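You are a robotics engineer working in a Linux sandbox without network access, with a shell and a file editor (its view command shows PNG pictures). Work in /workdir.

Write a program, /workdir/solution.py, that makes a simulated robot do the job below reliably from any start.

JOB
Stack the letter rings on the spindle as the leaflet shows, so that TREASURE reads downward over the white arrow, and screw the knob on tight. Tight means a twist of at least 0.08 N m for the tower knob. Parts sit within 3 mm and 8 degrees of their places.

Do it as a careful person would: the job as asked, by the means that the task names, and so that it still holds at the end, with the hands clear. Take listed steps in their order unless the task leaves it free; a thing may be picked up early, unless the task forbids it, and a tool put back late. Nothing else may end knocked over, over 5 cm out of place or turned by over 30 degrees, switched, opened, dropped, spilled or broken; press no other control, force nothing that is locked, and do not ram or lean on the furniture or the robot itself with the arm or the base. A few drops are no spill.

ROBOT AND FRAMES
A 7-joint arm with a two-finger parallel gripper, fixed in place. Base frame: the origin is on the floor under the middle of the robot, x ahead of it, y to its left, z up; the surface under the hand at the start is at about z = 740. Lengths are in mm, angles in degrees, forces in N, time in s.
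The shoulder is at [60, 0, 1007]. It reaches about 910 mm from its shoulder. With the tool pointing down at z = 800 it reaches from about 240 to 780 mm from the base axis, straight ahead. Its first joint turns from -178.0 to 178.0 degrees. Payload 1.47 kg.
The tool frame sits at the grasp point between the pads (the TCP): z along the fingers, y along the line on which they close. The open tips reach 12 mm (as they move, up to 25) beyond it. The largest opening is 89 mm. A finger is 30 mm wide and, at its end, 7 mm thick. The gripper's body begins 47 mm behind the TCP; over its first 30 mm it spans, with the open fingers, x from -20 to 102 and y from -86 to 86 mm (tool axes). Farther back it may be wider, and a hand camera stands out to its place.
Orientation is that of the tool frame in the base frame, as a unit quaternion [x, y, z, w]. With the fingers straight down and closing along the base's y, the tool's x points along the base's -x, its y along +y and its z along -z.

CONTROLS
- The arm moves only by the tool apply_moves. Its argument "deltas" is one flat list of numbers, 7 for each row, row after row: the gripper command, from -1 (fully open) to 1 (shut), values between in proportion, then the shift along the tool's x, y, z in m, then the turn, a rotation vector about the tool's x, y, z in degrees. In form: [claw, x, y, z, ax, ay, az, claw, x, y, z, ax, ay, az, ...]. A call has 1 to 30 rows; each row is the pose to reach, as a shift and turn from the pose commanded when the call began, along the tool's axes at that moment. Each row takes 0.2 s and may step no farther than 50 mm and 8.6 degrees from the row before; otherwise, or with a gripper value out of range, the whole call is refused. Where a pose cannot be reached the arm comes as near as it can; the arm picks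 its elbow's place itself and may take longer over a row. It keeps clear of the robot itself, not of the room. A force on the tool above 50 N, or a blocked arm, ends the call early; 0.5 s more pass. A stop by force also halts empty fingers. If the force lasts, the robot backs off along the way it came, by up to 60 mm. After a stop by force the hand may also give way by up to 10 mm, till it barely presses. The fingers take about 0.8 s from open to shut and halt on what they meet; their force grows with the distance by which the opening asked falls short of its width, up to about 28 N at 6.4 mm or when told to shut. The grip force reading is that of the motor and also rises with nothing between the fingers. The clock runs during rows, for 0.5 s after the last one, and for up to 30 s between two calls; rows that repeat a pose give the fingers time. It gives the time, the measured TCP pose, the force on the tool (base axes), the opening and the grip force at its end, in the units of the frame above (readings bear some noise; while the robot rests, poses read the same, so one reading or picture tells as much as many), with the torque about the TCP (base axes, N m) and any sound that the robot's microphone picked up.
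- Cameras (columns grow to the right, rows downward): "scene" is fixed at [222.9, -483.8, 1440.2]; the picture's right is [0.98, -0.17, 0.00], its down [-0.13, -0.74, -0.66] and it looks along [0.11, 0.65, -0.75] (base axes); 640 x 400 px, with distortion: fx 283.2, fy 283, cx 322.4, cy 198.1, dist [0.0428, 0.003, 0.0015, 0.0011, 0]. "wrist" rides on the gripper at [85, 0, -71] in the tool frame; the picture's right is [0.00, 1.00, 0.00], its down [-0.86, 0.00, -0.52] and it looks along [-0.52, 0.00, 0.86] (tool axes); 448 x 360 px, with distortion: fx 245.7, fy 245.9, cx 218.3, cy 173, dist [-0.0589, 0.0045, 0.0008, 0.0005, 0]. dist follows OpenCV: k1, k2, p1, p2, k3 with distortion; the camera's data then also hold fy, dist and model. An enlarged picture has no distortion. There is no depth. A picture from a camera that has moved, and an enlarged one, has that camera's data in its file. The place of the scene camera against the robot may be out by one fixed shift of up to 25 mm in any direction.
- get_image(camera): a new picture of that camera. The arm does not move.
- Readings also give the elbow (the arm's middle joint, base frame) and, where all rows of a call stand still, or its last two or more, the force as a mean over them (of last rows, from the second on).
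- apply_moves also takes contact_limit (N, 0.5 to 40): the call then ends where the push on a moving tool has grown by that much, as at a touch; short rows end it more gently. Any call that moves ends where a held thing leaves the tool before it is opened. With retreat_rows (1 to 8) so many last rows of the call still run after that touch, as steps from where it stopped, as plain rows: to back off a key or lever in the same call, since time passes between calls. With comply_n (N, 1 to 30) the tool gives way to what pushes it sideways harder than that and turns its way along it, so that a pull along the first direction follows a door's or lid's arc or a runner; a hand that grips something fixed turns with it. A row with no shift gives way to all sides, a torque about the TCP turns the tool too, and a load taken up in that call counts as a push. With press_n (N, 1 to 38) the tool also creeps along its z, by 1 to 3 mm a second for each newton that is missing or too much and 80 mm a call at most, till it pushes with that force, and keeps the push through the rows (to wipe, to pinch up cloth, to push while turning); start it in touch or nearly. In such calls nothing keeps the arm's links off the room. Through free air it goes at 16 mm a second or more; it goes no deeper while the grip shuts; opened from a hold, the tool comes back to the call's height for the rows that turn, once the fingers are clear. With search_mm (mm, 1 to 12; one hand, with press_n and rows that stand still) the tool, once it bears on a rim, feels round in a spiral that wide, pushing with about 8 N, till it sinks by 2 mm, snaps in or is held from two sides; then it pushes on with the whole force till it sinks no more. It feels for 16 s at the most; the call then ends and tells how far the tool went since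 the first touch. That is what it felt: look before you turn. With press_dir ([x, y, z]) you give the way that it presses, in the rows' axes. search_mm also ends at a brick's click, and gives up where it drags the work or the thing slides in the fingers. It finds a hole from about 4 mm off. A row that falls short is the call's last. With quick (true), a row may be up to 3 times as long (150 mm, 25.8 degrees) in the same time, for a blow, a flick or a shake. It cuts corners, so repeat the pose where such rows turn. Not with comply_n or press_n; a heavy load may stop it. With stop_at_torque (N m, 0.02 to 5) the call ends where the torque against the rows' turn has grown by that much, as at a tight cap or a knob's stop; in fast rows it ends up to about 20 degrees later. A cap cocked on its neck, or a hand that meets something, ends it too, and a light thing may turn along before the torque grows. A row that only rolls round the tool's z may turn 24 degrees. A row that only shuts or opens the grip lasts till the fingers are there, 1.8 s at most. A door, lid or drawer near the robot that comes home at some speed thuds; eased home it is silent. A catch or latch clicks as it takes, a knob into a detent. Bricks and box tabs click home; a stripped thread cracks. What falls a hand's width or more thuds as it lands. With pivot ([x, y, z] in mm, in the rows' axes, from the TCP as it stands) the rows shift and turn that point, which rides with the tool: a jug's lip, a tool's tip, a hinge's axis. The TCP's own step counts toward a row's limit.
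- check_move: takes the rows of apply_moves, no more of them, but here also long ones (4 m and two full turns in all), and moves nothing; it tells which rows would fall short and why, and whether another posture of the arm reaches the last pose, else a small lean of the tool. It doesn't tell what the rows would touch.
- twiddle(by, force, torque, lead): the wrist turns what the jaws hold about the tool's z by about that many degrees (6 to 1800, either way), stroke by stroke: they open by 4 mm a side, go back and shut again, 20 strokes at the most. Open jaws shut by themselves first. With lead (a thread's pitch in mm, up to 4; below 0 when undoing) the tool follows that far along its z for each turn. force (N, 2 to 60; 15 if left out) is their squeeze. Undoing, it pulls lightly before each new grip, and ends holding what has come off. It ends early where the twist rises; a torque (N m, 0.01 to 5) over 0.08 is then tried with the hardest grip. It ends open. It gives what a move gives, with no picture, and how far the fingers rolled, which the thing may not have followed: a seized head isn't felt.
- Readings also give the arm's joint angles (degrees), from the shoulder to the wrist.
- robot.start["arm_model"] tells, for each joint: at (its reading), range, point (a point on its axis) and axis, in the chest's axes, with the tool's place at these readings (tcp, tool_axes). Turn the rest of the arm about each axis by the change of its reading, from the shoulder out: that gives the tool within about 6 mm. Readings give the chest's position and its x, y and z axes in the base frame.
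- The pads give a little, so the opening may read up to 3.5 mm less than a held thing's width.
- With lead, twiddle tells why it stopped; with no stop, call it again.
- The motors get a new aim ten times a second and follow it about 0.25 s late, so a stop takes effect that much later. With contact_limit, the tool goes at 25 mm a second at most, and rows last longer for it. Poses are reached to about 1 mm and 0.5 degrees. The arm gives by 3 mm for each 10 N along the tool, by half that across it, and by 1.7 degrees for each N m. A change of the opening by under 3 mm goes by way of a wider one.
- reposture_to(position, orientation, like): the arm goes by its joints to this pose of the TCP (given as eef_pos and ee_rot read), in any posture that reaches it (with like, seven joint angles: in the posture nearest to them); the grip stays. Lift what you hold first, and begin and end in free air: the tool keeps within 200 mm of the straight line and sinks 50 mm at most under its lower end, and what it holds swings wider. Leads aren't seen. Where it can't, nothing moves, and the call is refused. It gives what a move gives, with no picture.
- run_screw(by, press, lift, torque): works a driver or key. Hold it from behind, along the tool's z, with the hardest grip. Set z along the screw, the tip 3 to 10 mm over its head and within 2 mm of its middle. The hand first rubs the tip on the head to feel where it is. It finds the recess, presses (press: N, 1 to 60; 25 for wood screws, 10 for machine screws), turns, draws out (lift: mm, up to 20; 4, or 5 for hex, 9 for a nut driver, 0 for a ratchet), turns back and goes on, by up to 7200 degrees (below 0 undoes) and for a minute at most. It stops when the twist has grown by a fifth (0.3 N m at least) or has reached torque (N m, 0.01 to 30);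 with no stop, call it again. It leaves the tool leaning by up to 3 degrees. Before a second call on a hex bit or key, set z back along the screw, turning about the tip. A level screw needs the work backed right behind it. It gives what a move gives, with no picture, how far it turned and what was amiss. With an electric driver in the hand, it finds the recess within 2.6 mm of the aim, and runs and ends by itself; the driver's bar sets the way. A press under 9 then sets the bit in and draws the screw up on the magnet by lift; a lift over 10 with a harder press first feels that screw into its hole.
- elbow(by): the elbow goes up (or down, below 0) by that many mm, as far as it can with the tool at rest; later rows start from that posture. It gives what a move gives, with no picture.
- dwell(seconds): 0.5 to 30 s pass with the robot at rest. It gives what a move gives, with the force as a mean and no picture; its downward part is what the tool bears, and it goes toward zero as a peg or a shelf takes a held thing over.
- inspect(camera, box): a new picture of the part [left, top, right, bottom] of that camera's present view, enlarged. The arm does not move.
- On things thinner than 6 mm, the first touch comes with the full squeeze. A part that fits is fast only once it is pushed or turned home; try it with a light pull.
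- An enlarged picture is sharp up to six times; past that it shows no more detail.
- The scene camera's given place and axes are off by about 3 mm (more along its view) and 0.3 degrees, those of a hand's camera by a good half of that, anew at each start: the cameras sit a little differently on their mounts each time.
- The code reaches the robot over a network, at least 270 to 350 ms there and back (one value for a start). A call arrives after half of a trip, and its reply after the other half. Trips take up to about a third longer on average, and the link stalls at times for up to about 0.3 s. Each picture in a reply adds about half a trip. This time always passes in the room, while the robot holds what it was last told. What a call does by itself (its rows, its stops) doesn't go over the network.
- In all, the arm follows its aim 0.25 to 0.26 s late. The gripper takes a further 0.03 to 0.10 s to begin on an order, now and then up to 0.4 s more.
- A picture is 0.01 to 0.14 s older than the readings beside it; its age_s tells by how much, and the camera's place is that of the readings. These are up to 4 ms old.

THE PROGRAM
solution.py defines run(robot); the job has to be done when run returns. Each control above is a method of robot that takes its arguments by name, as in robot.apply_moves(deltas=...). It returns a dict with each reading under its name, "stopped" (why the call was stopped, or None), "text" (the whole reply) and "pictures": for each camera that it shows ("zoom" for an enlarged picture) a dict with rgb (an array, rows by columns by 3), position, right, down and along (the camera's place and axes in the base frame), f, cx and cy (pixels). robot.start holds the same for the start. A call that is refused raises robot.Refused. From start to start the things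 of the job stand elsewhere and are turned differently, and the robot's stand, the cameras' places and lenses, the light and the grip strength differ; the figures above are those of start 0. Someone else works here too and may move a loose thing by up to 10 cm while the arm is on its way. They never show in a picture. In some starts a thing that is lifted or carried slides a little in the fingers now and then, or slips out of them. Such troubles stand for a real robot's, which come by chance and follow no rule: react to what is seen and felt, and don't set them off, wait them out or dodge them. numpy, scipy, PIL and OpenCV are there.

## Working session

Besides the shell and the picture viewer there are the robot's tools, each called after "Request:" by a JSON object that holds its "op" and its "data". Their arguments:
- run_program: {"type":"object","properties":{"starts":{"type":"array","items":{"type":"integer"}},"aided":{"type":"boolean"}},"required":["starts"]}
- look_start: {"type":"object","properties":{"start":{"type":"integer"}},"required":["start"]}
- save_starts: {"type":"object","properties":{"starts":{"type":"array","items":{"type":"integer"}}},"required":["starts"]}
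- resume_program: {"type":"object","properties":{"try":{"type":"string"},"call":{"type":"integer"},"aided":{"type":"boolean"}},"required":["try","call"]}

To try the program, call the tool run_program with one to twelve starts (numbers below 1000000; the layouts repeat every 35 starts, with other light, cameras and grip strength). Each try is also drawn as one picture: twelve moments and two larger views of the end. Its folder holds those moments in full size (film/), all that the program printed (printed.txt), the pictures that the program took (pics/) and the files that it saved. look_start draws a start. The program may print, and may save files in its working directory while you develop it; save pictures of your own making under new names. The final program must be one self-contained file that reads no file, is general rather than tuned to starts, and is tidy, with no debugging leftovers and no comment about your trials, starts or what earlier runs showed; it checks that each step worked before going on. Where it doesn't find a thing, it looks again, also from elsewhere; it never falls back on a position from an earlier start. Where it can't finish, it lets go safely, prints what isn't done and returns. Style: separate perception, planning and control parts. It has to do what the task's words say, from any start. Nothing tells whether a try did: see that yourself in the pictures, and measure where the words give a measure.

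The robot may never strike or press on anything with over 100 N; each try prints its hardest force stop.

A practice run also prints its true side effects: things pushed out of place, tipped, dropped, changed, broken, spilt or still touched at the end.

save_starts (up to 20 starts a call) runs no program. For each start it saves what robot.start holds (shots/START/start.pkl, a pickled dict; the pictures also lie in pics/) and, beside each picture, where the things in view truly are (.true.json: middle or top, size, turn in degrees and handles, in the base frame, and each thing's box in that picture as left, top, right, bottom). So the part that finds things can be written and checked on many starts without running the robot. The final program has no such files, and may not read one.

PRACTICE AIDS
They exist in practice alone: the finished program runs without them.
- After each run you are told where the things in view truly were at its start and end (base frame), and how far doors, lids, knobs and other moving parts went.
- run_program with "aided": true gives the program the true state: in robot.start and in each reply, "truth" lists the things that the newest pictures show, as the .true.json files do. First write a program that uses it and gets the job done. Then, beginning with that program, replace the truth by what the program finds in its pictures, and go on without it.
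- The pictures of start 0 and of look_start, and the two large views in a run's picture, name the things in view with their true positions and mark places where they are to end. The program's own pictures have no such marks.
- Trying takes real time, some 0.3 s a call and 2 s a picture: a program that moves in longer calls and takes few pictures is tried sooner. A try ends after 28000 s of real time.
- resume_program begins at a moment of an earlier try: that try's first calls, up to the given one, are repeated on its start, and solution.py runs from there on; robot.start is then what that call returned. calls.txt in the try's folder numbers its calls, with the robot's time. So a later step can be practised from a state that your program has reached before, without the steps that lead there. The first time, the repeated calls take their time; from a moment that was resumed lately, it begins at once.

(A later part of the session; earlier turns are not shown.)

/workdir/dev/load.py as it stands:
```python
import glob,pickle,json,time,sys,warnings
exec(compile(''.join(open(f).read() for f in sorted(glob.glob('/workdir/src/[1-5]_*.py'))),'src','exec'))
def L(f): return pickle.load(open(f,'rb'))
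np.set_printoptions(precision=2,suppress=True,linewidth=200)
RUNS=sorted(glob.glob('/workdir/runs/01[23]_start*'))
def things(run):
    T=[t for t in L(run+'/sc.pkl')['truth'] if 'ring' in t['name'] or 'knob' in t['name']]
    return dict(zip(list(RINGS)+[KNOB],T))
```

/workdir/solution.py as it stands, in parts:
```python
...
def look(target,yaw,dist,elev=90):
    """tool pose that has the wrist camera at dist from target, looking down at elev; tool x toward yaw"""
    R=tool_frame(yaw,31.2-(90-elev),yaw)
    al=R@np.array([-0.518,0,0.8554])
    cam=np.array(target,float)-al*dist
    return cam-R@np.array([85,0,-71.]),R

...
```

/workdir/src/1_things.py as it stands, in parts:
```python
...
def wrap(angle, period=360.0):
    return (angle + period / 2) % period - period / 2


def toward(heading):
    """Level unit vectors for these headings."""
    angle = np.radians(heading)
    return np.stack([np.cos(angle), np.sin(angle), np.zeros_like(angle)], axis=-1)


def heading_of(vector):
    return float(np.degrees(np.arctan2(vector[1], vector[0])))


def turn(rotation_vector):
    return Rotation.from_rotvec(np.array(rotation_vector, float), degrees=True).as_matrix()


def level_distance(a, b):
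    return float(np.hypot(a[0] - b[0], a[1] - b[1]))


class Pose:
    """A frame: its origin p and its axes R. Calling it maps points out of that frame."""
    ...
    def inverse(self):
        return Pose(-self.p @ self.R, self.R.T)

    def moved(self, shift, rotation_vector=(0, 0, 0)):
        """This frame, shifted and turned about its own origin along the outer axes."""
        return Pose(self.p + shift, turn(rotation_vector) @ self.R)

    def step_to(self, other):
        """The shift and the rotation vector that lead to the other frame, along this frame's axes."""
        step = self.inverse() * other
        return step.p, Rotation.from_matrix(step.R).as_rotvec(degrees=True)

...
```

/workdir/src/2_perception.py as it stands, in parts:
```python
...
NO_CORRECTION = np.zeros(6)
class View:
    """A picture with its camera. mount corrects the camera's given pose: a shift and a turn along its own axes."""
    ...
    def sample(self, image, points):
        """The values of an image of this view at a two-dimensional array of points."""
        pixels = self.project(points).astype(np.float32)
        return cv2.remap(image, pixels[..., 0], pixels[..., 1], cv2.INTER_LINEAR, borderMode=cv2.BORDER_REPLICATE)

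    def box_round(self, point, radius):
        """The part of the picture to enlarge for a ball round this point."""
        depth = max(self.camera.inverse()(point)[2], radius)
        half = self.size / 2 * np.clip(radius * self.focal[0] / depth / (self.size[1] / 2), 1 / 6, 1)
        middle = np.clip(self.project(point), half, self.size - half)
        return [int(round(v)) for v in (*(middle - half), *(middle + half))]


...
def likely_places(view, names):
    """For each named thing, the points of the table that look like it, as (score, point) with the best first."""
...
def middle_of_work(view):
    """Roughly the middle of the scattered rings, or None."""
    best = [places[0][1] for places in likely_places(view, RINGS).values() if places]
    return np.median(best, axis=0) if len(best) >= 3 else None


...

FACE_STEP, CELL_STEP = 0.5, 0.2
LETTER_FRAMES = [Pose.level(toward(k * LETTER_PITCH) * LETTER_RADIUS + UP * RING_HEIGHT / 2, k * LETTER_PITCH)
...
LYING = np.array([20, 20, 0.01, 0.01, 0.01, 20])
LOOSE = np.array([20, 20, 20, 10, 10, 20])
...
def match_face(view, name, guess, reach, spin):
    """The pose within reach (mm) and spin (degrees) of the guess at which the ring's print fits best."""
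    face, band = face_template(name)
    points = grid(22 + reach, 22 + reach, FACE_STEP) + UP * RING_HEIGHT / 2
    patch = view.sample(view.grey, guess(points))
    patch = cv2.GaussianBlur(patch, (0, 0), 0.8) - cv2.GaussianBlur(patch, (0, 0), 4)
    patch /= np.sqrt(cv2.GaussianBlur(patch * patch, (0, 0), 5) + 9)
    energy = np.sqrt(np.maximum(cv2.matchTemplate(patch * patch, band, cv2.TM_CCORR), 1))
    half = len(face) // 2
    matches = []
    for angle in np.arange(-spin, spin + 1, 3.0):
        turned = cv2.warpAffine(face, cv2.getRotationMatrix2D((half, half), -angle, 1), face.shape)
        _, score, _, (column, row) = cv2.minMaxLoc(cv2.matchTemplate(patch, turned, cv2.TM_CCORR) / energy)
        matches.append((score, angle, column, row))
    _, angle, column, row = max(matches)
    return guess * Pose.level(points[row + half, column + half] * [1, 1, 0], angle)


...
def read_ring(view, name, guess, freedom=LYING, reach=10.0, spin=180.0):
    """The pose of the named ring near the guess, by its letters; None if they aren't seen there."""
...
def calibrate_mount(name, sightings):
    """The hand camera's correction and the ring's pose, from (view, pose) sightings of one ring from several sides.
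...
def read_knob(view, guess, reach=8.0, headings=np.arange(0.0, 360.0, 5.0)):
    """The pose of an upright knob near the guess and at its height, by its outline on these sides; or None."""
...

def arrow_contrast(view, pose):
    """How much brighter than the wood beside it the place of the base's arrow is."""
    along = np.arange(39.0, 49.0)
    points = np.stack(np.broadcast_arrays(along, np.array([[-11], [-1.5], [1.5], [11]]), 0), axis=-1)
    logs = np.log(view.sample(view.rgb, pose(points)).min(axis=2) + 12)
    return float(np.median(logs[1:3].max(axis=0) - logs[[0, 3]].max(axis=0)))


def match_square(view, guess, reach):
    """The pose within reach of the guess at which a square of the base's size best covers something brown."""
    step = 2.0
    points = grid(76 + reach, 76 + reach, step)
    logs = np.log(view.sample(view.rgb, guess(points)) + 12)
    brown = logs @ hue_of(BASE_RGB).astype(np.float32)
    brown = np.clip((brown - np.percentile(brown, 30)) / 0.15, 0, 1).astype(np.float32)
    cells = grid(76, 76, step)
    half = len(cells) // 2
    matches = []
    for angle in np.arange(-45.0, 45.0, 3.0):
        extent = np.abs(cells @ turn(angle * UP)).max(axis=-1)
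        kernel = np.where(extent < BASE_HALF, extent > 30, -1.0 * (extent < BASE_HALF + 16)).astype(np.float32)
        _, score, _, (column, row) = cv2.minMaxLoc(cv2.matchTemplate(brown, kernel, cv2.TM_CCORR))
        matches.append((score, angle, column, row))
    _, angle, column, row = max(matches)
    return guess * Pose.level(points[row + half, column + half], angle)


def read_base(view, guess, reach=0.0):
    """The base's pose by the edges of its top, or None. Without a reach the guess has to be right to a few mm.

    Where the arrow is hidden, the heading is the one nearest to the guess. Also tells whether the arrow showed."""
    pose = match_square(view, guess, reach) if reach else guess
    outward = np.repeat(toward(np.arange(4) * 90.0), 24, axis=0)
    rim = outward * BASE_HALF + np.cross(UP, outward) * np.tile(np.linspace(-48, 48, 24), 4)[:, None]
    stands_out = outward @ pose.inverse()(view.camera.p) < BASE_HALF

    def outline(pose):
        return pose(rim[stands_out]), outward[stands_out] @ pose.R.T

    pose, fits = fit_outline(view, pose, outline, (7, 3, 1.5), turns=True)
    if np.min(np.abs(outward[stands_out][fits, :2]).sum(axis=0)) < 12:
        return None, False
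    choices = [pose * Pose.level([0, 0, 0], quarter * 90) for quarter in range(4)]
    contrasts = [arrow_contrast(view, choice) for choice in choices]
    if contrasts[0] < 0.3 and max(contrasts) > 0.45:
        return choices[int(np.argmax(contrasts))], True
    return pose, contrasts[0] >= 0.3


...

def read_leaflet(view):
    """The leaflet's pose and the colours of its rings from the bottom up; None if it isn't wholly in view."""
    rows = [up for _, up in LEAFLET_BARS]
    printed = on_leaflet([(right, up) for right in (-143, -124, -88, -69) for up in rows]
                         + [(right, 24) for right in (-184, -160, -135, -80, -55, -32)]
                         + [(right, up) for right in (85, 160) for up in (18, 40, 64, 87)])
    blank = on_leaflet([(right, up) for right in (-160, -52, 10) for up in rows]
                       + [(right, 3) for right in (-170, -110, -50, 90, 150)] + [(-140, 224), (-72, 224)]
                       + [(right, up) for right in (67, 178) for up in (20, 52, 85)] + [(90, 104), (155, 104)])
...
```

```bash
cd /workdir; cat > dev/t_fit.py <<'E'
exec(open('dev/load.py').read())
import os
rng=np.random.default_rng(0)
for run in RUNS:
    T=things(run); print(run)
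    P=np.array([t['centre'] for t in T.values()]); r=np.hypot(P[:8,0]-60,P[:8,1]); n=list(RINGS)[int(np.argmin(abs(r-470)))]
    S=[]
    for i in range(4):
        v=View(L(f'{run}/c{i}.pkl')); p=read_ring(v,n,Pose(np.array(T[n]['centre'])+[3,-4,.5]))
        if p is not None: S.append((v,p))
    raw=np.array([s[1].p-T[n]['centre'] for s in S])[:,:2].ravel()
    m,ring=calibrate_mount(n,S); print('  ',n,len(S),'raw',raw,'mount',m,'ring',ring.p-T[n]['centre'],round(wrap(ring.heading+90-T[n]['yaw']),1))
    m2=[calibrate_mount(n,[S[i] for i in idx])[0] for idx in ([0,1,3],[0,3],[1,2])]; print('     sub',*m2)
    E=[];t0=time.time()
    for j,n in enumerate(T):
        if not os.path.exists(f'{run}/z{j}.pkl'): continue
        v=View(L(f'{run}/z{j}.pkl'),m); g=Pose(np.array(T[n]['centre'])+[*rng.uniform(-7,7,2),0.5*(n!=KNOB)])
        if n==KNOB: p=read_knob(v,g); print('     knob far',p and p.p-T[n]['centre']); continue
        p=read_ring(v,n,g); wrong=[o for o in RINGS if o!=n and j%4==0 and read_ring(v,o,g) is not None]
        E.append(n[:3]+(' None' if p is None else str(np.r_[(p.p-T[n]['centre'])[:2],wrap(p.heading+90-T[n]['yaw'])].round(1)))+(str(wrong) if wrong else ''))
    print('    ',*E,round(time.time()-t0,1))
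    v=View(L(f'{run}/k.pkl'),m); p=read_knob(v,Pose(np.array(T[KNOB]['centre'])+[4,-4,0])); print('     knob near',p and p.p-T[KNOB]['centre'])
    out=[]
    for nm in ('b0','b1','b2','b0f','v1'):
        pic=L(f'{run}/{nm}.pkl'); v=View(pic,m); g=Pose([*L(f'{run}/b0.pkl')['state']['eef_pos'][:2],765]); t0=time.time()
        p,a=read_base(v,g,30); out.append(p and str(np.r_[p.p[:2],p.heading].round(1))+'A'*bool(a))
    print('     base',*out,round(time.time()-t0,2))
E
python dev/t_fit.py
```

```text
/workdir/runs/012_start12
   yellow 4 raw [ 2.25 -0.55  2.28 -0.48 -2.75  0.65 -2.75  0.9 ] mount [ 2.16 -0.56 -0.53  0.01  0.09 -0.02] ring [-0.36 -0.32  0.05] -0.6
     sub [ 2.24 -0.53 -0.4   0.01  0.08  0.02] [ 2.23 -0.59 -0.8   0.01  0.07 -0.02] [ 2.22 -0.38 -0.9   0.    0.07  0.02]
     knob far [ 0.68 -0.42  0.  ]
     pur[ 1.2 -0.6 -0. ] ora[ 0.2 -0.5 -0.4] tea[ 0.1 -0.8 -0.1] red[ 0.5  0.6 -0.4] gre[ 0.7  0.4 -0.5] pin[ 0.3 -0.3  0.1] yel[ 0.1 -0.  -0.5] blu[ 0.6 -0.8 -0.5] 24.8
     knob near [ 0.01 -0.12  0.  ]
     base [ 595.6 -100.3  179.9]A [ 595.4 -100.1  179.9]A [ 595.7 -100.5  179.8]A [ 595.7 -100.   179.9]A [ 595.9  -99.5 -180. ]A 0.25
/workdir/runs/013_start1
   orange 4 raw [-2.05 -2.59 -2.52 -3.07  2.55  2.31  2.4   2.65] mount [-1.52  2.06 -0.27 -0.2  -0.02 -0.17] ring [-0.37  0.25 -0.38] 0.0
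     sub [-1.6   2.67  0.23 -0.1  -0.02 -0.19] [-1.26  2.48 -1.24 -0.09 -0.04  0.01] [-1.57  2.9  -0.88 -0.09 -0.04 -0.01]
     knob far [-0.1   0.24  0.  ]
     pur[-0.3 -0.1 -0.6] ora None tea[-0.5  0.4 -0.4] red[0.  0.5 0.3] gre[ 0.1  1.3 -0. ] pin[-0.4  0.5 -0.1] yel[-0.1  0.6 -0.6] blu[0.3 0.4 0.2] 20.6
     knob near [-0.34  0.53  0.  ]
     base [ 645.1  -49.7 -179.9]A [ 644.8  -49.7 -179.9]A [ 645.7  -50.4 -179.9]A [ 645.1  -49.5 -179.8]A [ 644.7  -49.5 -179.6]A 0.21
/workdir/runs/013_start15
   teal 4 raw [-1.05  1.08 -0.72  0.93  1.07 -1.19  1.19 -1.26] mount [ 0.19 -1.45  0.51  0.03 -0.03  0.02] ring [0.32 0.07 0.21] -0.9
     sub [ 0.16 -1.41  0.67  0.03 -0.03  0.02] [-0.01 -1.44  0.09  0.04 -0.    0.  ] [ 0.07 -1.25  0.15  0.02 -0.   -0.  ]
     knob far [1.64 0.38 0.  ]
     pur[ 1.1  0.6 -0.4] ora[ 2.9  0.4 -0.3] tea[ 0.9 -0.1 -0.9] red[ 1.3  0.7 -0. ] gre[ 0.5  0.4 -0.8] pin[ 1.5 -0.4 -0.8] yel[ 0.9 -0.8 -0.8] blu[ 1.2  0.7 -0.3] 21.6
     knob near [0.4  0.51 0.  ]
     base [ 349.7  633.4 -135.2]A [ 349.9  633.3 -135.1]A [ 350.4  633.3 -135.1]A [ 349.6  633.6 -135.2]A [ 351.   633.9 -135.3]A 0.24
/workdir/runs/013_start17
   pink 4 raw [-0.42  1.11 -0.01  3.19 -2.05 -3.21 -0.97 -1.11] mount [-0.37 -2.02 -4.99  0.06 -0.01 -0.13] ring [-0.46 -0.12 -0.  ] -0.5
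     sub [-0.35 -2.04 -4.78  0.05 -0.01 -0.09] [-0.23 -2.05 -4.29  0.03 -0.01  0.  ] [-0.44 -2.02 -4.91  0.07 -0.02 -0.01]
     knob far [-0.69 -0.87  0.  ]
     pur[-0.  -0.  -0.5] ora[-0.5 -1.5 -0.5] tea[-0.6 -0.3 -0.2] red[-0.6 -0.9  0. ] gre[-0.4 -1.  -0.4] pin None yel[-0.  -1.2 -0.1] blu[-0.1 -1.  -0. ] 20.6
     knob near [-0.56 -0.84  0.  ]
     base [ 595.2 -200.4 -179.9]A [ 594.5 -199.9 -179.9]A [ 595.5 -201.  -179.9]A [ 595.4 -200.3 -180. ]A [ 594.9 -200.2    0. ]A 0.19
/workdir/runs/013_start19
   red 4 raw [-0.51  0.84 -0.72  0.73  0.42 -0.65 -0.02 -0.66] mount [ 0.24 -0.67 -0.85  0.04  0.03 -0.11] ring [-0.08  0.14 -0.17] -0.4
     sub [ 0.27 -0.71 -0.68  0.02  0.03 -0.07] [ 0.45 -0.85 -1.22  0.02  0.01 -0.  ] [ 0.27 -0.47 -1.4   0.02  0.01  0.  ]
     knob far [-0.14  0.68  0.  ]
     pur[-0.7  1.5 -0.3] ora[-0.6  1.6 -0.1] tea None red[-0.3  0.1 -0.4] gre[-1.   0.5 -0.2] pin[-0.6  1.   0.2] yel[-1.   0.2 -0.4] blu[-0.5 -0.2 -0.1] 20.9
     knob near [0.17 0.5  0.  ]
     base [ 595.   300.6 -179.9]A [ 594.5  300.6 -179.9]A [595.5 300.4  -0. ] [ 595.   301.  -179.9]A [ 593.6  301.4 -180. ]A 0.29
/workdir/runs/013_start26
   yellow 4 raw [ 2.42  0.29  1.71  0.95 -2.27 -0.47 -2.68  0.83] mount [ 1.86  0.6  -2.7  -0.02  0.07 -0.05] ring [-0.18  0.03  0.26] 0.4
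     sub [ 1.75  0.67 -2.35 -0.02  0.08 -0.09] [ 1.94  0.58 -2.27 -0.04  0.06 -0.01] [ 1.87  0.58 -2.61 -0.01  0.06  0.01]
     knob far [-0.9   0.09  0.  ]
     pur[-0.4 -0.4 -0.1] ora[-1.5  0.1  0.1] tea[-0.8  0.4 -0.5] red[-2.  -0.9 -0.3] gre[-1.4  0.6  0.1] pin[-0.7 -0.3  0.3] yel None blu[-1.3 -0.5 -0.2] 20.9
     knob near [-0.45 -0.5   0.  ]
     base [ 645.1  299.5 -179.8]A [ 644.7  299.2 -179.8]A [ 646.   299.5 -179.9]A [ 645.1  299.9 -179.8]A [ 644.2  300.1 -179.9]A 0.26
/workdir/runs/013_start30
   orange 4 raw [ 1.85  2.12  0.57  2.82 -1.57 -2.66 -2.5  -1.82] mount [ 2.07 -1.1  -2.93  0.05  0.12 -0.23] ring [ 0.02 -0.18 -0.03] 0.1
     sub [ 2.11 -1.22 -3.03  0.03  0.11 -0.22] [ 2.5  -1.23 -2.71  0.02  0.08 -0.02] [ 2.04 -1.06 -3.11  0.04  0.06  0.02]
     knob far [-0.53 -0.71  0.  ]
     pur[-0.3 -0.2 -0.4] ora[ 0.3 -0.7  0.1] tea[-0.9 -0.7 -0.3] red[0.1 0.7 0.3] gre[-0.5  0.2 -0.1] pin[-1.   0.4 -0.2] yel[ 0.2  0.1 -0.1] blu[-0.   0.7  0.2] 22.5
     knob near [-0.23 -0.61  0.  ]
     base [ 595.   200.  -179.9]A [ 594.4  200.2 -179.9]A [595.7 199.7   0.1] [ 595.   200.3 -179.8]A [594.7 200.3   0.3]A 0.21
/workdir/runs/013_start8
   teal 4 raw [ 0.08 -0.75 -0.03 -0.89  1.17  1.85  1.34  1.72] mount [ 0.29  1.05 -0.17 -0.06 -0.05  0.02] ring [0.41 0.59 0.02] -0.2
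     sub [ 0.    1.11 -0.07 -0.05 -0.   -0.03] [ 0.03  1.04 -0.76 -0.04  0.   -0.  ] [ 0.09  1.27 -0.48 -0.05  0.    0.  ]
     knob far [0.25 0.56 0.  ]
     pur[ 1.1  0.1 -0.5] ora[-0.1 -0.4 -0.5] tea[ 0.6  0.7 -0.2] red[ 0.5 -0.3  0.2] gre[0.8 0.2 0. ] pin[ 0.3 -0.1  0.1] yel[ 0.1 -0.4 -0.3] blu[ 0.9 -0.2 -0.5] 20.8
     knob near [-0.25  0.1   0.  ]
     base [645.1 -50.1 180. ]A [645.4 -49.7 180. ]A [645.7 -50.1 180. ]A [645.3 -49.9 180. ]A [ 645.6  -49.6 -179.7]A 0.21
/workdir/runs/013_start9
   yellow 4 raw [ 1.49  0.09  1.44 -0.42  0.2   2.06 -0.01  1.65] mount [ 0.28  0.91  0.57 -0.02  0.04 -0.09] ring [ 0.6   0.72 -0.02] 0.2
     sub [ 0.29  0.93  0.61 -0.02  0.04 -0.09] [ 0.5   0.8  -0.01 -0.03  0.02 -0.  ] [ 0.32  1.08  0.07 -0.04  0.01  0.  ]
     knob far [1.06 0.42 0.  ]
     pur[1.  1.6 0. ] ora[0.8 0.7 0.1] tea[ 0.1  1.1 -0.1] red[ 0.9  0.9 -0.5] gre[0.2 1.2 0.1] pin[-0.1  0.9 -0.3] yel[0.6 1.2 0.3] blu[ 1.3  0.7 -0.4] 19.5
     knob near [0.91 0.56 0.  ]
     base [ 595.5  300.5 -180. ]A [ 595.3  300.7 -179.9]A [ 596.2  300.4 -180. ]A [ 595.6  300.8 -180. ]A [595.7 301.3 179.9]A 0.22
```

```bash
cd /workdir; python - <<'E'
s=open('src/2_perception.py').read()
a=s.index('def arrow_contrast'); b=s.index('def match_square')
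s=s[:a]+'''def arrow_contrast(view, pose, stacked):
    """How much brighter than the wood beside it the place of the base's arrow is; zero behind the tower."""
    along = np.arange(39.0, 49.0)
    eye = pose.inverse()(view.camera.p)
    sight = np.linspace([along.mean(), 0, 0], eye, 100)
    radius = np.select([sight[:, 2] < stacked * RING_HEIGHT, sight[:, 2] < SPINDLE_TOP], [RING_RADIUS, SPINDLE_RADIUS + 3])
    if np.any(np.hypot(sight[:, 0], sight[:, 1]) < radius):
        return 0.0
    points = np.stack(np.broadcast_arrays(along, np.array([[-11], [-1.5], [1.5], [11]]), 0), axis=-1)
    logs = np.log(view.sample(view.rgb, pose(points)).min(axis=2) + 12)
    return float(np.median(logs[1:3].max(axis=0) - logs[[0, 3]].max(axis=0)))


'''+s[b:]
s=s.replace("def read_base(view, guess, reach=0.0):","def read_base(view, guess, stacked, reach=0.0):").replace("arrow_contrast(view, choice)","arrow_contrast(view, choice, stacked)")
s=s.replace("np.tile(np.linspace(-48, 48, 24), 4)[:, None]\n","np.tile(np.linspace(-48, 48, 24), 4)[:, None] - UP\n")
s=s.replace("FACE_STEP, CELL_STEP = 0.5, 0.2","FACE_STEP, CELL_STEP = 2 / 3, 0.2").replace("cv2.GaussianBlur(patch, (0, 0), 0.8) - cv2.GaussianBlur(patch, (0, 0), 4)","cv2.GaussianBlur(patch, (0, 0), 0.6) - cv2.GaussianBlur(patch, (0, 0), 3)").replace("(0, 0), 5) + 9)","(0, 0), 4) + 9)")
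open('src/2_perception.py','w').write(s)
E
cat > src/3_planning.py <<'E'
# =====================================================================================================================
# Planning
# =====================================================================================================================

SHOULDER = np.array([60.0, 0.0, 1007.0])
WRIST_BACK, WRIST_ASIDE = 247.0, 76.0  # the wrist's centre, from the TCP
STRETCH_RANGE = (215.0, 645.0)  # from the shoulder to the wrist's centre
SWIVEL_LIMIT = 160.0

# With this lean the spindle passes between the gripper's body and its camera, so a ring can be lowered all the way.
LEAN = 40.0
UPRIGHT_DEPTH = 62.0  # how far below the spindle's top an upright hand can hold a ring's middle
TRAVEL_Z = TABLE_Z + BASE_HEIGHT + SPINDLE_TOP + 25
SURVEY_Z = TABLE_Z + 320
WIDE_OPEN = 88.9


@dataclass
class Scene:
    """What is known of the things. A thing that is held, stacked or lost is not among the loose ones."""

    loose: dict = field(default_factory=dict)
    base: Pose = None
    leaflet: Pose = None
    order: list = field(default_factory=list)
    stacked: int = 0
    free_places: list = field(default_factory=list)

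    def has(self, name):
        return {BASE: self.base, LEAFLET: self.leaflet}.get(name, self.loose.get(name)) is not None

    def seat(self, name):
        """Where this ring is to end: at its level on the spindle, with its letter of the word over the arrow."""
        level = self.order.index(name)
        letter = RINGS[name][1].index(WORD[-1 - level])
        return self.base * Pose.level(UP * RING_HEIGHT * (level + 0.5), -letter * LETTER_PITCH)

    def on_spindle(self, pose):
        return level_distance(pose.p, self.base.p) < 6


def bearing(point):
    return heading_of(np.asarray(point) - SHOULDER)


def round_shoulder(radius, heading, z):
    return SHOULDER * [1, 1, 0] + toward(heading) * radius + UP * z


@dataclass(frozen=True)
class Stance:
    """A pose of the hand, given by the point at which it holds a thing.

    swivel is the heading of the camera's side against the direction away from the shoulder, and
    lean is how far the fingers point to that side instead of straight down."""

    point: np.ndarray
    swivel: float = 0.0
    lean: float = 0.0

    @classmethod
    def facing(cls, point, heading, lean):
        return cls(np.array(point, float), wrap(heading - bearing(point)), lean)

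    @classmethod
    def of(cls, tool, swivel_near):
        heading = heading_of(np.cross(UP, tool.R[:, 1]))
        lean = float(np.degrees(np.arctan2(tool.R[2, 0], -tool.R[2, 2])))
        point = tool(cls.grip_offset(lean))
        return cls(point, swivel_near + wrap(heading - bearing(point) - swivel_near), lean)

    @staticmethod
    def grip_offset(lean):
        return np.array([-11 * lean / LEAN, 0, 18.5 + lean / LEAN])

    @property
    def heading(self):
        return bearing(self.point) + self.swivel

    @property
    def tool(self):
        axes = turn(self.heading * UP) @ turn([0, -self.lean, 0]) @ np.diag([1.0, -1.0, -1.0])
        return Pose(self.point - axes @ self.grip_offset(self.lean), axes)

    def at_height(self, z):
        return replace(self, point=np.array([*self.point[:2], z]))

    def way_to(self, other, step=35.0, angle_step=7.0):
        """The stances on the way to another one, along an arc round the shoulder."""
        ends = np.array([[level_distance(s.point, SHOULDER), bearing(s.point), s.point[2], s.swivel, s.lean]
                         for s in (self, other)])
        radius, sweep, rise, swivel, lean = ends[1] - ends[0]
        length = np.linalg.norm([radius, np.radians(sweep) * ends[:, 0].max(), rise])
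        count = int(np.ceil(max(length / step, np.hypot(sweep + swivel, lean) / angle_step, 1)))
        return [Stance(round_shoulder(*v[:3]), *v[3:]) for v in np.linspace(*ends, count + 1)[1:]]


def ways_through(stances, **steps):
    return [s for a, b in zip(stances, stances[1:]) for s in a.way_to(b, **steps)]


def open_width(name):
    return 50.0 if name == KNOB else 64.0


@functools.cache
def hand_points(opening):
    """Points that fill the hand and the wrist, in the tool's frame."""
    gap = opening / 2
    tip = np.interp(opening, [30, 48, 64, 89], [24.6, 22.9, 19.9, 12.0])
    halves = [((-15, 15), (gap, gap + 8), (tip - 20, tip), 5), ((-15, 15), (gap, gap + 20), (-20, tip - 20), 10),
              ((-20, 20), (0, 84), (-80, -22), 10), ((-38, 38), (0, 52), (-150, -47), 12),
              ((-56, -32), (0, 17), (-121, -85), 12), ((72, 107), (0, 22), (-100, -66), 10),
              ((35, 85), (0, 8), (-130, -85), 10), ((-60, 60), (0, 60), (-310, -150), 30)]
    points = np.vstack([np.stack(np.meshgrid(*[np.linspace(a, b, int(np.ceil((b - a) / step)) + 1) for a, b in spans]),
                                 axis=-1).reshape(-1, 3) for *spans, step in halves])
    return np.vstack([points, points * [1, -1, 1]])


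def stretch(tool):
    """The distance from the shoulder to the wrist's centre that this tool pose needs."""
    span = (tool([0, 0, -WRIST_BACK]) - SHOULDER) @ tool.R
    return float(np.hypot(span[2], np.hypot(span[0], span[1]) - WRIST_ASIDE))


class Planner:
    """Chooses grips and ways that are in the arm's reach and clear of the things in the scene."""

    def __init__(self, scene):
        self.scene = scene
        self.tried = []

    def clearance(self, tool, opening, target):
        """The room to spare round the hand, leaving out the target: a loose thing, or the base with its spindle."""
        scene, points = self.scene, tool(hand_points(opening))

        def from_cylinder(axis, radius, top):
            return np.maximum(np.hypot(*(points[:, :2] - axis[:2]).T) - radius, points[:, 2] - top).min()

        rooms = [from_cylinder(pose.p, KNOB_RADIUS if name == KNOB else RING_RADIUS, 2 * pose.p[2] - TABLE_Z) - 2
                 for name, pose in scene.loose.items() if name != target and pose.p[2] < TABLE_Z + 2 * BASE_HEIGHT]
        if scene.base is not None and target != BASE:
            local, foot = scene.base.inverse()(points), scene.base.p
            rooms += [np.maximum(np.abs(local[:, :2]).max(axis=1) - BASE_HALF, local[:, 2]).min() - 3,
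                      from_cylinder(foot, RING_RADIUS, foot[2] + scene.stacked * RING_HEIGHT) - 7,
                      from_cylinder(foot, SPINDLE_RADIUS, foot[2] + SPINDLE_TOP) - 9]
        if scene.leaflet is not None:
            back, side, up = scene.leaflet.inverse()(points).T
            front = (LEAFLET_SLOPE * up - back) / np.hypot(1, LEAFLET_SLOPE)
            beside = np.minimum(np.abs(side) - LEAFLET_HALF, front + 80)
            rooms.append(np.max([front, beside, up - LEAFLET_HEIGHT], axis=0).min() - 10)
        return min(rooms, default=np.inf)

    def cost(self, stances, opening=WIDE_OPEN, target=None):
        """How awkward the worst of these stances is; infinite where one is out of reach or touches something."""
        worst = 0.0
        for stance in stances:
            tool = stance.tool
            reach = stretch(tool)
            spare = min(reach - STRETCH_RANGE[0], STRETCH_RANGE[1] - reach)
            if spare < 0 or abs(stance.swivel) > SWIVEL_LIMIT:
                return np.inf
            room = self.clearance(tool, opening, target)
            if room < 0:
                return np.inf
            worst = max(worst, 3 * np.exp(-spare / 20) + 4 * np.exp(-room / 5) + (stance.swivel / 130) ** 4)
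        return worst

    def column_cost(self, stance, name):
        """The cost of coming straight down to this stance from the height of travel."""
        at_spindle = self.scene.on_spindle(Pose(stance.point))
        heights = np.linspace(stance.point[2], TRAVEL_Z, 2 if at_spindle else 12)
        return self.cost(map(stance.at_height, heights), open_width(name), BASE if at_spindle else name)

    def route(self, start, goal, opening=WIDE_OPEN):
        """The corners of a free way between two stances at or above the height of travel, or None."""
        bearings = (bearing(start.point) + bearing(goal.point)) / 2
        hubs = [Stance(round_shoulder(500, bearings, z), (start.swivel + goal.swivel) / 2, 20.0)
                for z in (TRAVEL_Z, SURVEY_Z)]
        for corners in ([start, goal], *([start, hub, goal] for hub in hubs)):
            way = [replace(s, swivel=np.clip(s.swivel, -SWIVEL_LIMIT, SWIVEL_LIMIT))
                   for s in ways_through(corners, step=50, angle_step=15)]
            if self.cost(way, opening) < np.inf:
                return corners[1:]
        return None

    def grips(self, name, leans):
        """The ways to take hold of a loose thing, as (cost, stance)."""
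        thing = self.scene.loose[name]
        headings = np.arange(0.0, 360.0, 15.0) if name == KNOB else thing.heading + RING_FLATS
        for lean in leans:
            for heading in headings:
                grip = Stance.facing(thing.p, heading, lean)
                failures = sum(level_distance(s.point, grip.point) < 15 and abs(s.swivel - grip.swivel) < 20
                               for s in self.tried)
                cost = self.column_cost(grip, name) + 8 * failures
                if cost < np.inf:
                    yield cost, grip

    def ring_moves(self, name):
        """(grip, release) stances that take a ring to its seat, the best first.

        Where no grip allows the whole turn, the release comes as near as it can and leaves the rest to a new grip."""
        ring, seat = self.scene.loose[name], self.scene.seat(name)
        deep = seat.p[2] < self.scene.base.p[2] + SPINDLE_TOP - UPRIGHT_DEPTH
        leans = (LEAN,) if deep and self.scene.on_spindle(ring) else (LEAN, 0.0)
        release_cost = functools.cache(lambda swivel, lean: self.column_cost(Stance(seat.p, swivel, lean), name))
        moves = []
        for grip_cost, grip in self.grips(name, leans):
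            exact = Stance.facing(seat.p, grip.heading + seat.heading - ring.heading, grip.lean).swivel
            for swivel in (exact, *np.arange(-150.0, 151.0, 15.0)):
                left = 0 if swivel == exact else 4 + abs(wrap(swivel - exact)) / 30
                drop = 15 if deep and not grip.lean else 0
                cost = grip_cost + release_cost(swivel, grip.lean) + left + drop + abs(swivel - grip.swivel) / 400
                moves.append((cost, grip, Stance(seat.p, swivel, grip.lean)))
        return best_first(moves)

    def knob_moves(self):
        """(grip, release) stances for the knob, the best first.

        Screwing needs an upright hand. A knob that can't be gripped so is first set down where a ring lay."""
        top = Stance(self.scene.base([0, 0, SPINDLE_TOP + KNOB_HEIGHT / 2]))
        moves = [(cost, grip, top) for cost, grip in self.grips(KNOB, (0.0,))]
        places = [np.array([*place[:2], TABLE_Z + KNOB_HEIGHT / 2]) for place in self.scene.free_places]
        releases = [(self.column_cost(Stance(place, swivel, LEAN), KNOB) + self.column_cost(Stance(place), KNOB),
                     Stance(place, swivel, LEAN)) for place in places for swivel in (-45.0, 0.0, 45.0)]
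        moves += [(4 + cost + more + level_distance(grip.point, release.point) / 500, grip, release)
                  for cost, grip in self.grips(KNOB, (LEAN,)) for more, release in releases]
        return best_first(moves)

    def base_view(self, release):
        """A stance near this release from which the base shows beyond what the hand holds."""
        for share in (1.0, 0.6, 0.3, 0.0):
            heading = bearing(release.point) + share * release.swivel
            stance = Stance.facing(release.point - toward(heading) * 2.7 * release.lean, heading, release.lean)
            if self.cost([stance.at_height(TRAVEL_Z)]) < np.inf:
                break
        return stance.at_height(TRAVEL_Z)

    def views_of(self, point):
        """Stances that show this point from close above, the easiest first."""
        stances = [Stance(np.array([*point[:2], TRAVEL_Z]), swivel, lean)
                   for lean in (LEAN, 25.0, 0.0) for swivel in (0.0, -45.0, 45.0, -90.0, 90.0)]
        return [s for s, in best_first([(self.cost([s]) + (LEAN - s.lean) / 30, s) for s in stances])]

    def calibration_views(self, point):
        """Stances that show this point from different sides, heights and leans."""
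        stances = [Stance(np.array([*point[:2], z]), swivel, lean) for z, swivel, lean in (
            (TRAVEL_Z, -85, LEAN), (SURVEY_Z, -50, 20), (TRAVEL_Z, 0, 0), (SURVEY_Z, 50, 20), (TRAVEL_Z, 85, LEAN))]
        return [s for s in stances if self.cost([s]) < np.inf]

    def survey_views(self, middle):
        """Stances that show the table round this point: first the usual part of it, then farther afield."""
        views = ((480, 0, 60), (480, -18, 38), (480, 18, 38), (420, 0, 20), (520, 0, 68), (580, -35, 45), (580, 35, 45),
                 (420, 40, 25), (420, -40, 25), (500, -65, 45), (500, 65, 45), (520, 25, 68), (520, -25, 68))
        stances = [Stance(round_shoulder(radius, bearing(middle) + sweep, SURVEY_Z), 0.0, lean)
                   for radius, sweep, lean in views]
        return [s for s in stances if self.cost([s]) < np.inf]


def best_first(options):
    """The options of finite cost, sorted and without their cost."""
    return [option[1:] for option in sorted(options, key=lambda option: option[0]) if option[0] < np.inf]


E
cat > src/4_control.py <<'E'
# =====================================================================================================================
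# Control
# =====================================================================================================================

class Setback(Exception):
    """A step didn't work, and is to be tried again after a new look."""


class Unfinished(Exception):
    """The job can't be completed."""


class Arm:
    """Moves the hand through stances, and keeps its latest readings."""

    ROWS_A_CALL = 22

    def __init__(self, robot):
        self.robot = robot
        self.reading = robot.start
        self.aim = self.tool
        self.swivel = Stance.of(self.aim, -self.reading["joint angles"][-1]).swivel
        self.width = WIDE_OPEN

    @property
    def tool(self):
        return Pose(self.reading["eef_pos"], Rotation.from_quat(self.reading["ee_rot"]).as_matrix())

    @property
    def stance(self):
        return Stance.of(self.aim, self.swivel)

    @property
    def opening(self):
        return self.reading["opening"]

    def rows(self, steps):
        claw = 1 - 2 * self.width / WIDE_OPEN
        return [float(value) for shift, angles in steps for value in (claw, *np.divide(shift, 1000), *angles)]

    def send(self, steps, end, **options):
        """One call of rows that leads to the stance end. Tells why it was stopped, if it was."""
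        self.reading = self.robot.apply_moves(deltas=self.rows(steps), **options)
        shift, angles = self.tool.step_to(end.tool)
        astray = np.linalg.norm(shift) > 6 or np.linalg.norm(angles) > 3
        stopped = self.reading["stopped"] or ("the arm fell short of its aim" if astray else None)
        self.aim = self.tool if stopped else end.tool
        self.swivel = Stance.of(self.aim, -self.reading["joint angles"][-1]).swivel
        return stopped

    def follow(self, stances, rest=2, **options):
        for first in range(0, len(stances), self.ROWS_A_CALL):
            part = stances[first:first + self.ROWS_A_CALL]
            part += part[-1:] * (rest if part[-1] is stances[-1] else 1)
            stopped = self.send([self.aim.step_to(s.tool) for s in part], part[-1], **options)
            if stopped:
                return stopped
        return None

    def move(self, *corners, **steps):
        """Move through free air."""
        stopped = self.follow(ways_through([self.stance, *corners], **steps))
        if stopped:
            raise Setback(stopped)

    def settle_at(self, stance):
        """Move through free air, and take out what error the readings show at the end."""
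        self.move(stance)
        self.aim = self.tool
        if np.linalg.norm(self.tool.p - stance.tool.p) > 0.5:
            self.move(stance)

    def feel_to(self, stance, force):
        """Move slowly till the stance is reached or something pushes back. Tells whether something did."""
        stopped = self.follow(self.stance.way_to(stance, step=8), rest=1, contact_limit=force)
        if stopped and "force" not in stopped:
            raise Setback(stopped)
        return bool(stopped)

    def grip(self, width):
        self.width = width
        self.follow([self.stance])

    def roll(self, angle, step, lead=0.0, **options):
        """Turn the upright hand clockwise, following a thread. Tells how far it turned and why it was stopped."""
        start = self.stance
        angles = np.linspace(0, angle, int(np.ceil(abs(angle) / step)) + 1)
        end = Stance(start.point - UP * lead * angle / 360, start.swivel - angle)
        stopped = self.send([([0, 0, lead * a / 360], [0, 0, a]) for a in angles], end, **options)
        return start.swivel - self.swivel, stopped

    def wrench(self, readings):
        """The mean upward force on the tool and the mean torque about the vertical, at rest."""
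        values = []
        for _ in range(readings):
            self.reading = self.robot.dwell(seconds=0.5)
            values.append((self.reading["contact_force"][2], self.reading["moment"][2]))
        return np.mean(values, axis=0)

    def can_reach(self, corners):
        """Whether the arm's own joints allow the way through these stances."""
        way = ways_through([self.stance, *corners], step=250, angle_step=45)
        try:
            answer = self.robot.check_move(deltas=self.rows([self.aim.step_to(s.tool) for s in way]))
        except self.robot.Refused:
            return False
        return "fall short" not in answer["text"]


class Eye:
    """The hand's camera."""

    def __init__(self, robot):
        self.robot = robot
        self.mount = NO_CORRECTION

    def view(self):
        return View(self.robot.get_image(camera="wrist")["pictures"]["wrist"], self.mount)

    def close_up(self, view, point, radius):
        """An enlarged picture of what lies round this point of the present view."""
        reply = self.robot.inspect(camera="wrist", box=view.box_round(point, radius))
        return View(reply["pictures"]["zoom"], self.mount)


E
cat > src/5_job.py <<'E'
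# =====================================================================================================================
# The job
# =====================================================================================================================

TRIES = 10
HEADING_TOLERANCE = 2.5
STROKE_SWIVEL = 140.0
TIGHT = 0.15  # well over the 0.08 N m that counts as tight


class Job:
    def __init__(self, robot):
        self.robot = robot
        self.arm, self.eye = Arm(robot), Eye(robot)
        self.scene = Scene()
        self.planner = Planner(self.scene)
        self.middle = None
        self.held = None  # the name of the thing in the hand, and the stance in which it was taken
        self.last_seen = {}
        self.done = []

    def run(self):
        try:
            self.persist("look over the table", self.survey)
            self.persist("calibrate the hand's camera", self.calibrate)
            self.persist("measure the base", self.measure_base)
            for name in self.scene.order:
                self.persist(f"stack the {name} ring", self.stack_ring, name)
                self.done.append(name)
            self.persist("screw the knob on", self.screw_knob_on)
            self.done.append(KNOB)
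        except Unfinished as trouble:
            missing = [name for name in [*(self.scene.order or RINGS), KNOB] if name not in self.done]
            print(f"Not finished: could not {trouble}. Not in place: {', '.join(missing)}.")
        else:
            print(f"Done: {WORD} stands over the arrow and the knob is tight.")
        self.withdraw()

    def persist(self, what, step, *arguments):
        """Repeat a step till it reports that its aim is reached."""
        for _ in range(TRIES):
            try:
                if step(*arguments):
                    return
            except (Setback, self.robot.Refused) as trouble:
                print(f"Setback while trying to {what}: {trouble}")
                self.recover()
        raise Unfinished(what)

    # ---- Getting about -----------------------------------------------------------------------------------------------

    def rise(self):
        stance = self.arm.stance
        if stance.point[2] < TRAVEL_Z - 3:
            self.arm.move(stance.at_height(TRAVEL_Z), step=25)

    def travel(self, goal):
        self.rise()
        corners = self.planner.route(self.arm.stance, goal)
        if corners is None:
            raise Setback("there is no free way for the hand")
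        self.arm.move(*corners)

    def recover(self):
        """Put back what the hand still holds, and get it up and clear."""
        for action in (self.put_back, self.let_go, self.rise):
            try:
                action()
            except (Setback, self.robot.Refused) as trouble:
                print(f"Setback while clearing the hand: {trouble}")

    def withdraw(self):
        try:
            self.rise()
            self.travel(Stance(round_shoulder(420, bearing(self.arm.stance.point), TRAVEL_Z + 100)))
        except (Setback, self.robot.Refused) as trouble:
            print(f"The hand stays where it is: {trouble}")

    # ---- Looking -----------------------------------------------------------------------------------------------------

    def survey(self):
        scene_view = View(self.robot.get_image(camera="scene")["pictures"]["scene"])
        middle = middle_of_work(scene_view)
        self.middle = self.arm.stance.point if middle is None else middle
        self.search([LEAFLET, BASE, *RINGS, KNOB])
        return True

    def search(self, names, near=None):
        """Look for these things from one stance after another, till all of them are found."""
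        stances = self.planner.survey_views(self.middle)
        if near is not None:
            stances = [s.at_height(TRAVEL_Z + 90) for s in self.planner.views_of(near)[:1]] + stances
        if not self.held:
            self.arm.width = WIDE_OPEN
        for stance in stances:
            if self.planner.route(self.arm.stance, stance) is None:
                continue
            self.travel(stance)
            self.look_for([name for name in names if not self.scene.has(name)])
            if all(map(self.scene.has, names)):
                return
        raise Setback("not found: " + ", ".join(name for name in names if not self.scene.has(name)))

    def look_for(self, names):
        """Enter into the scene those of the named things that show from where the hand is."""
        scene, view = self.scene, self.eye.view()
        if LEAFLET in names:
            scene.leaflet, scene.order = read_leaflet(view) or (None, [])
        places = likely_places(view, [name for name in names if name != LEAFLET])
        for score, name, point in sorted(((score, name, point) for name in places for score, point in places[name]),
                                         key=lambda place: -place[0]):
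            taken = any(level_distance(point, pose.p) < 20 for pose in scene.loose.values())
            hidden = scene.leaflet is not None and behind_leaflet(scene.leaflet, view.camera.p, point)
            if scene.has(name) or score < 0.66 or taken or hidden:
                continue
            if name == BASE:
                guess = Pose.level([*point[:2], TABLE_Z + BASE_HEIGHT], self.last_seen.get(BASE, Pose(point)).heading)
                scene.base, _ = read_base(self.eye.close_up(view, guess.p, 110), guess, scene.stacked, reach=24)
            else:
                height = KNOB_HEIGHT if name == KNOB else RING_HEIGHT
                self.read_loose(view, name, Pose([*point[:2], TABLE_Z + height / 2]), reach=16)

    def read_loose(self, view, name, guess, reach=10, freedom=LYING, spin=180):
        """Measure a ring or the knob near the guess, and enter it into the scene or strike it out."""
        close = self.eye.close_up(view, guess.p, RING_RADIUS + reach + 4)
        pose = read_knob(close, guess, reach) if name == KNOB else read_ring(close, name, guess, freedom, reach, spin)
        self.scene.loose.pop(name, None)
        if pose is not None:
            self.scene.loose[name] = self.last_seen[name] = pose
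        return pose

    def calibrate(self):
        """Find how the camera really sits on the hand, by looking at one ring from several sides."""
        self.find_again(*RINGS)
        name = min(RINGS, key=lambda n: abs(level_distance(self.scene.loose[n].p, SHOULDER) - 480)
                   - 100 * len(self.planner.calibration_views(self.scene.loose[n].p)))
        ring, sightings = self.scene.loose[name], []
        for stance in self.planner.calibration_views(ring.p):
            self.travel(stance)
            close = self.eye.close_up(self.eye.view(), ring.p, 38)
            pose = read_ring(close, name, ring, spin=9)
            if pose is not None:
                sightings.append((close, pose))
        result = calibrate_mount(name, sightings) if len(sightings) >= 4 else None
        if result is None:
            del self.scene.loose[name]
            raise Setback(f"the views of the {name} ring don't agree")
        self.eye.mount, self.scene.loose[name] = result
        return True

    def find_again(self, *names):
        """Search for those of the named things whose places aren't known."""
        lost = [name for name in names if not self.scene.has(name)]
        if lost:
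            self.search(lost, self.last_seen[lost[0]].p if lost[0] in self.last_seen else None)

    def track_base(self, view):
        """Measure the base again from where the hand is. Tells whether its arrow showed."""
        scene, known = self.scene, self.scene.base
        close = self.eye.close_up(view, known.p, 90)
        scene.base, arrow = read_base(close, known, scene.stacked + 1, reach=16)
        self.last_seen[BASE] = scene.base or known
        return arrow

    def measure_base(self):
        """Look straight down on the base, to know where its spindle stands and where its arrow points."""
        self.find_again(BASE)
        for stance in self.planner.views_of(self.scene.base.p)[:3]:
            self.travel(stance.at_height(TRAVEL_Z + 30))
            if self.track_base(self.eye.view()):
                return True
            if self.scene.base is None:
                break
        return False

    # ---- Taking and setting down -------------------------------------------------------------------------------------

    def choose(self, moves):
        """The first of these (grip, release) pairs that has a free way and that the arm's joints allow."""
        self.rise()
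        for grip, release in moves[:40]:
            above, over = grip.at_height(TRAVEL_Z), release.at_height(TRAVEL_Z)
            there, on = self.planner.route(self.arm.stance, above), self.planner.route(above, over)
            if there and on and self.arm.can_reach([*there, grip, above, *on, release]):
                return grip, release
        raise Setback("no grip is in reach")

    def take(self, name, grip):
        """Come down on a thing, watching it on the way, and grip it. False if it isn't as planned any more."""
        arm, planned = self.arm, self.scene.loose[name]
        threaded = self.scene.on_spindle(planned)
        arm.width = open_width(name)
        self.travel(grip.at_height(TRAVEL_Z))
        for height in (0.7,) if threaded else (32.0, 0.0):
            thing = self.read_loose(self.eye.view(), name, planned, freedom=LOOSE if threaded else LYING, spin=30)
            if thing is None:
                raise Setback(f"the {name} is not where it was")
            twist = 0.0 if name == KNOB else wrap(thing.heading - planned.heading)
            if level_distance(thing.p, planned.p) > 6 or abs(twist) > 5:
                self.rise()
                return False
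            stance = Stance.facing([*thing.p[:2], planned.p[2] + height], grip.heading + twist, grip.lean)
            arm.move(stance.at_height(arm.stance.point[2]))
            if arm.feel_to(stance, 5) and arm.stance.point[2] > stance.point[2] + 2.5:
                self.planner.tried.append(grip)
                self.scene.loose.clear()
                raise Setback("the hand touched something on its way down")
        del self.scene.loose[name]
        arm.grip(0.0)
        self.held = (name, stance)
        if not self.holds():
            self.planner.tried.append(grip)
            raise Setback(f"the fingers closed to {arm.opening:.0f} mm")
        return True

    def holds(self):
        width = 2 * (KNOB_RADIUS if self.held[0] == KNOB else RING_RADIUS)
        return width - 5 < self.arm.opening < width + 2

    def let_go(self):
        if self.arm.width == 0:
            self.arm.grip(open_width(self.held[0]) if self.held else WIDE_OPEN)
        self.held = None

    def set_down(self, stance):
        self.travel(stance.at_height(TRAVEL_Z))
        self.arm.feel_to(stance, 5)
        self.last_seen[self.held[0]] = Pose(stance.point)
        self.let_go()

    def put_back(self):
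        if self.held and self.holds() and self.arm.stance.point[2] > self.held[1].point[2] + 3:
            self.set_down(self.held[1])

    def carry_to_spindle(self, release):
        """Bring what is held over the spindle, measuring the base on the way."""
        scene = self.scene
        for _ in range(3):
            self.find_again(BASE)
            expected = scene.base
            release = Stance(scene.base.p, release.swivel, release.lean)
            self.travel(self.planner.base_view(release))
            self.track_base(self.eye.view())
            if scene.base is not None and level_distance(scene.base.p, expected.p) < 12:
                self.travel(Stance(scene.base.p, release.swivel, release.lean).at_height(TRAVEL_Z))
                return
        raise Setback("the base can't be measured")

    # ---- Rings -------------------------------------------------------------------------------------------------------

    def stack_ring(self, name):
        """One move of a ring toward its seat. True once it is seen to lie there, turned the right way."""
        scene = self.scene
        if not scene.has(BASE) or not scene.has(name):
            self.persist("measure the base", self.measure_base)
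            self.look_at_stack(name)
        self.find_again(name, *[other for other in [*RINGS, KNOB] if other not in self.done and other != name])
        if not self.is_seated(name):
            ring = scene.loose[name]
            grip, release = self.choose(self.planner.ring_moves(name))
            short = wrap(scene.seat(name).heading - ring.heading - release.heading + grip.heading)
            if not self.take(name, grip):
                return False
            if scene.on_spindle(ring):
                self.turn_on_spindle(name, release)
            else:
                scene.free_places.append(ring.p)
                self.thread_on(name, release, short)
            self.let_go()
            self.rise()
            self.look_at_stack(name)
        if not self.is_seated(name):
            return False
        del scene.loose[name]
        scene.stacked += 1
        return True

    def is_seated(self, name):
        ring = self.scene.loose.get(name)
        if ring is None or self.scene.base is None:
            return False
        seat = self.scene.seat(name)
        return (self.scene.on_spindle(ring) and abs(ring.p[2] - seat.p[2]) < 3
                and abs(wrap(ring.heading - seat.heading)) < HEADING_TOLERANCE)

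    def look_at_stack(self, name):
        """From over the spindle, measure the base and see whether and how this ring lies on it."""
        view = self.eye.view()
        self.track_base(view)
        if self.scene.base is None:
            return
        seat = self.scene.seat(name)
        ring = self.read_loose(view, name, seat, reach=6, freedom=LOOSE)
        if ring is not None and abs(ring.p[2] - seat.p[2]) < 3:
            self.scene.loose[name] = Pose.level([*ring.p[:2], seat.p[2]], ring.heading)

    def ring_in_hand(self, name):
        """The held ring's pose as the camera sees it."""
        guess = Pose(self.arm.stance.point)
        ring = read_ring(self.eye.close_up(self.eye.view(), guess.p, 38), name, guess, LOOSE, reach=12)
        if ring is None:
            raise Setback("the ring doesn't show in the hand")
        return ring if ring.tilt > 4 else Pose.level(ring.p, ring.heading)

    def thread_on(self, name, release, short):
        """Lower the held ring over the spindle to its seat, leaving it this many degrees short of its turn."""
        arm = self.arm
        for _ in range(3):
            self.carry_to_spindle(release)
            seat = self.scene.seat(name).moved(0, -short * UP)
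            from_ring = self.ring_in_hand(name).inverse() * arm.tool
            goal = Stance.of(seat * from_ring, release.swivel)
            arm.settle_at(goal.at_height(TRAVEL_Z))
            if self.lower_ring(goal, seat):
                return
            self.rise()
        raise Setback("the ring doesn't go over the spindle")

    def lower_ring(self, goal, seat):
        """Lower the hand to the goal, with its fingertips above the ring below. True if the ring is on the shaft."""
        arm = self.arm
        fingertips = goal.tool(hand_points(2 * RING_RADIUS))[:, 2].min()
        lowest = goal.point[2] + max(0.0, seat.p[2] - RING_HEIGHT / 2 + 0.8 - fingertips)
        for _ in range(5):
            before = arm.stance.point[2]
            if not arm.feel_to(goal.at_height(lowest), 9) or arm.stance.point[2] < lowest + 2:
                return True
            if arm.stance.point[2] > before - 2:
                break
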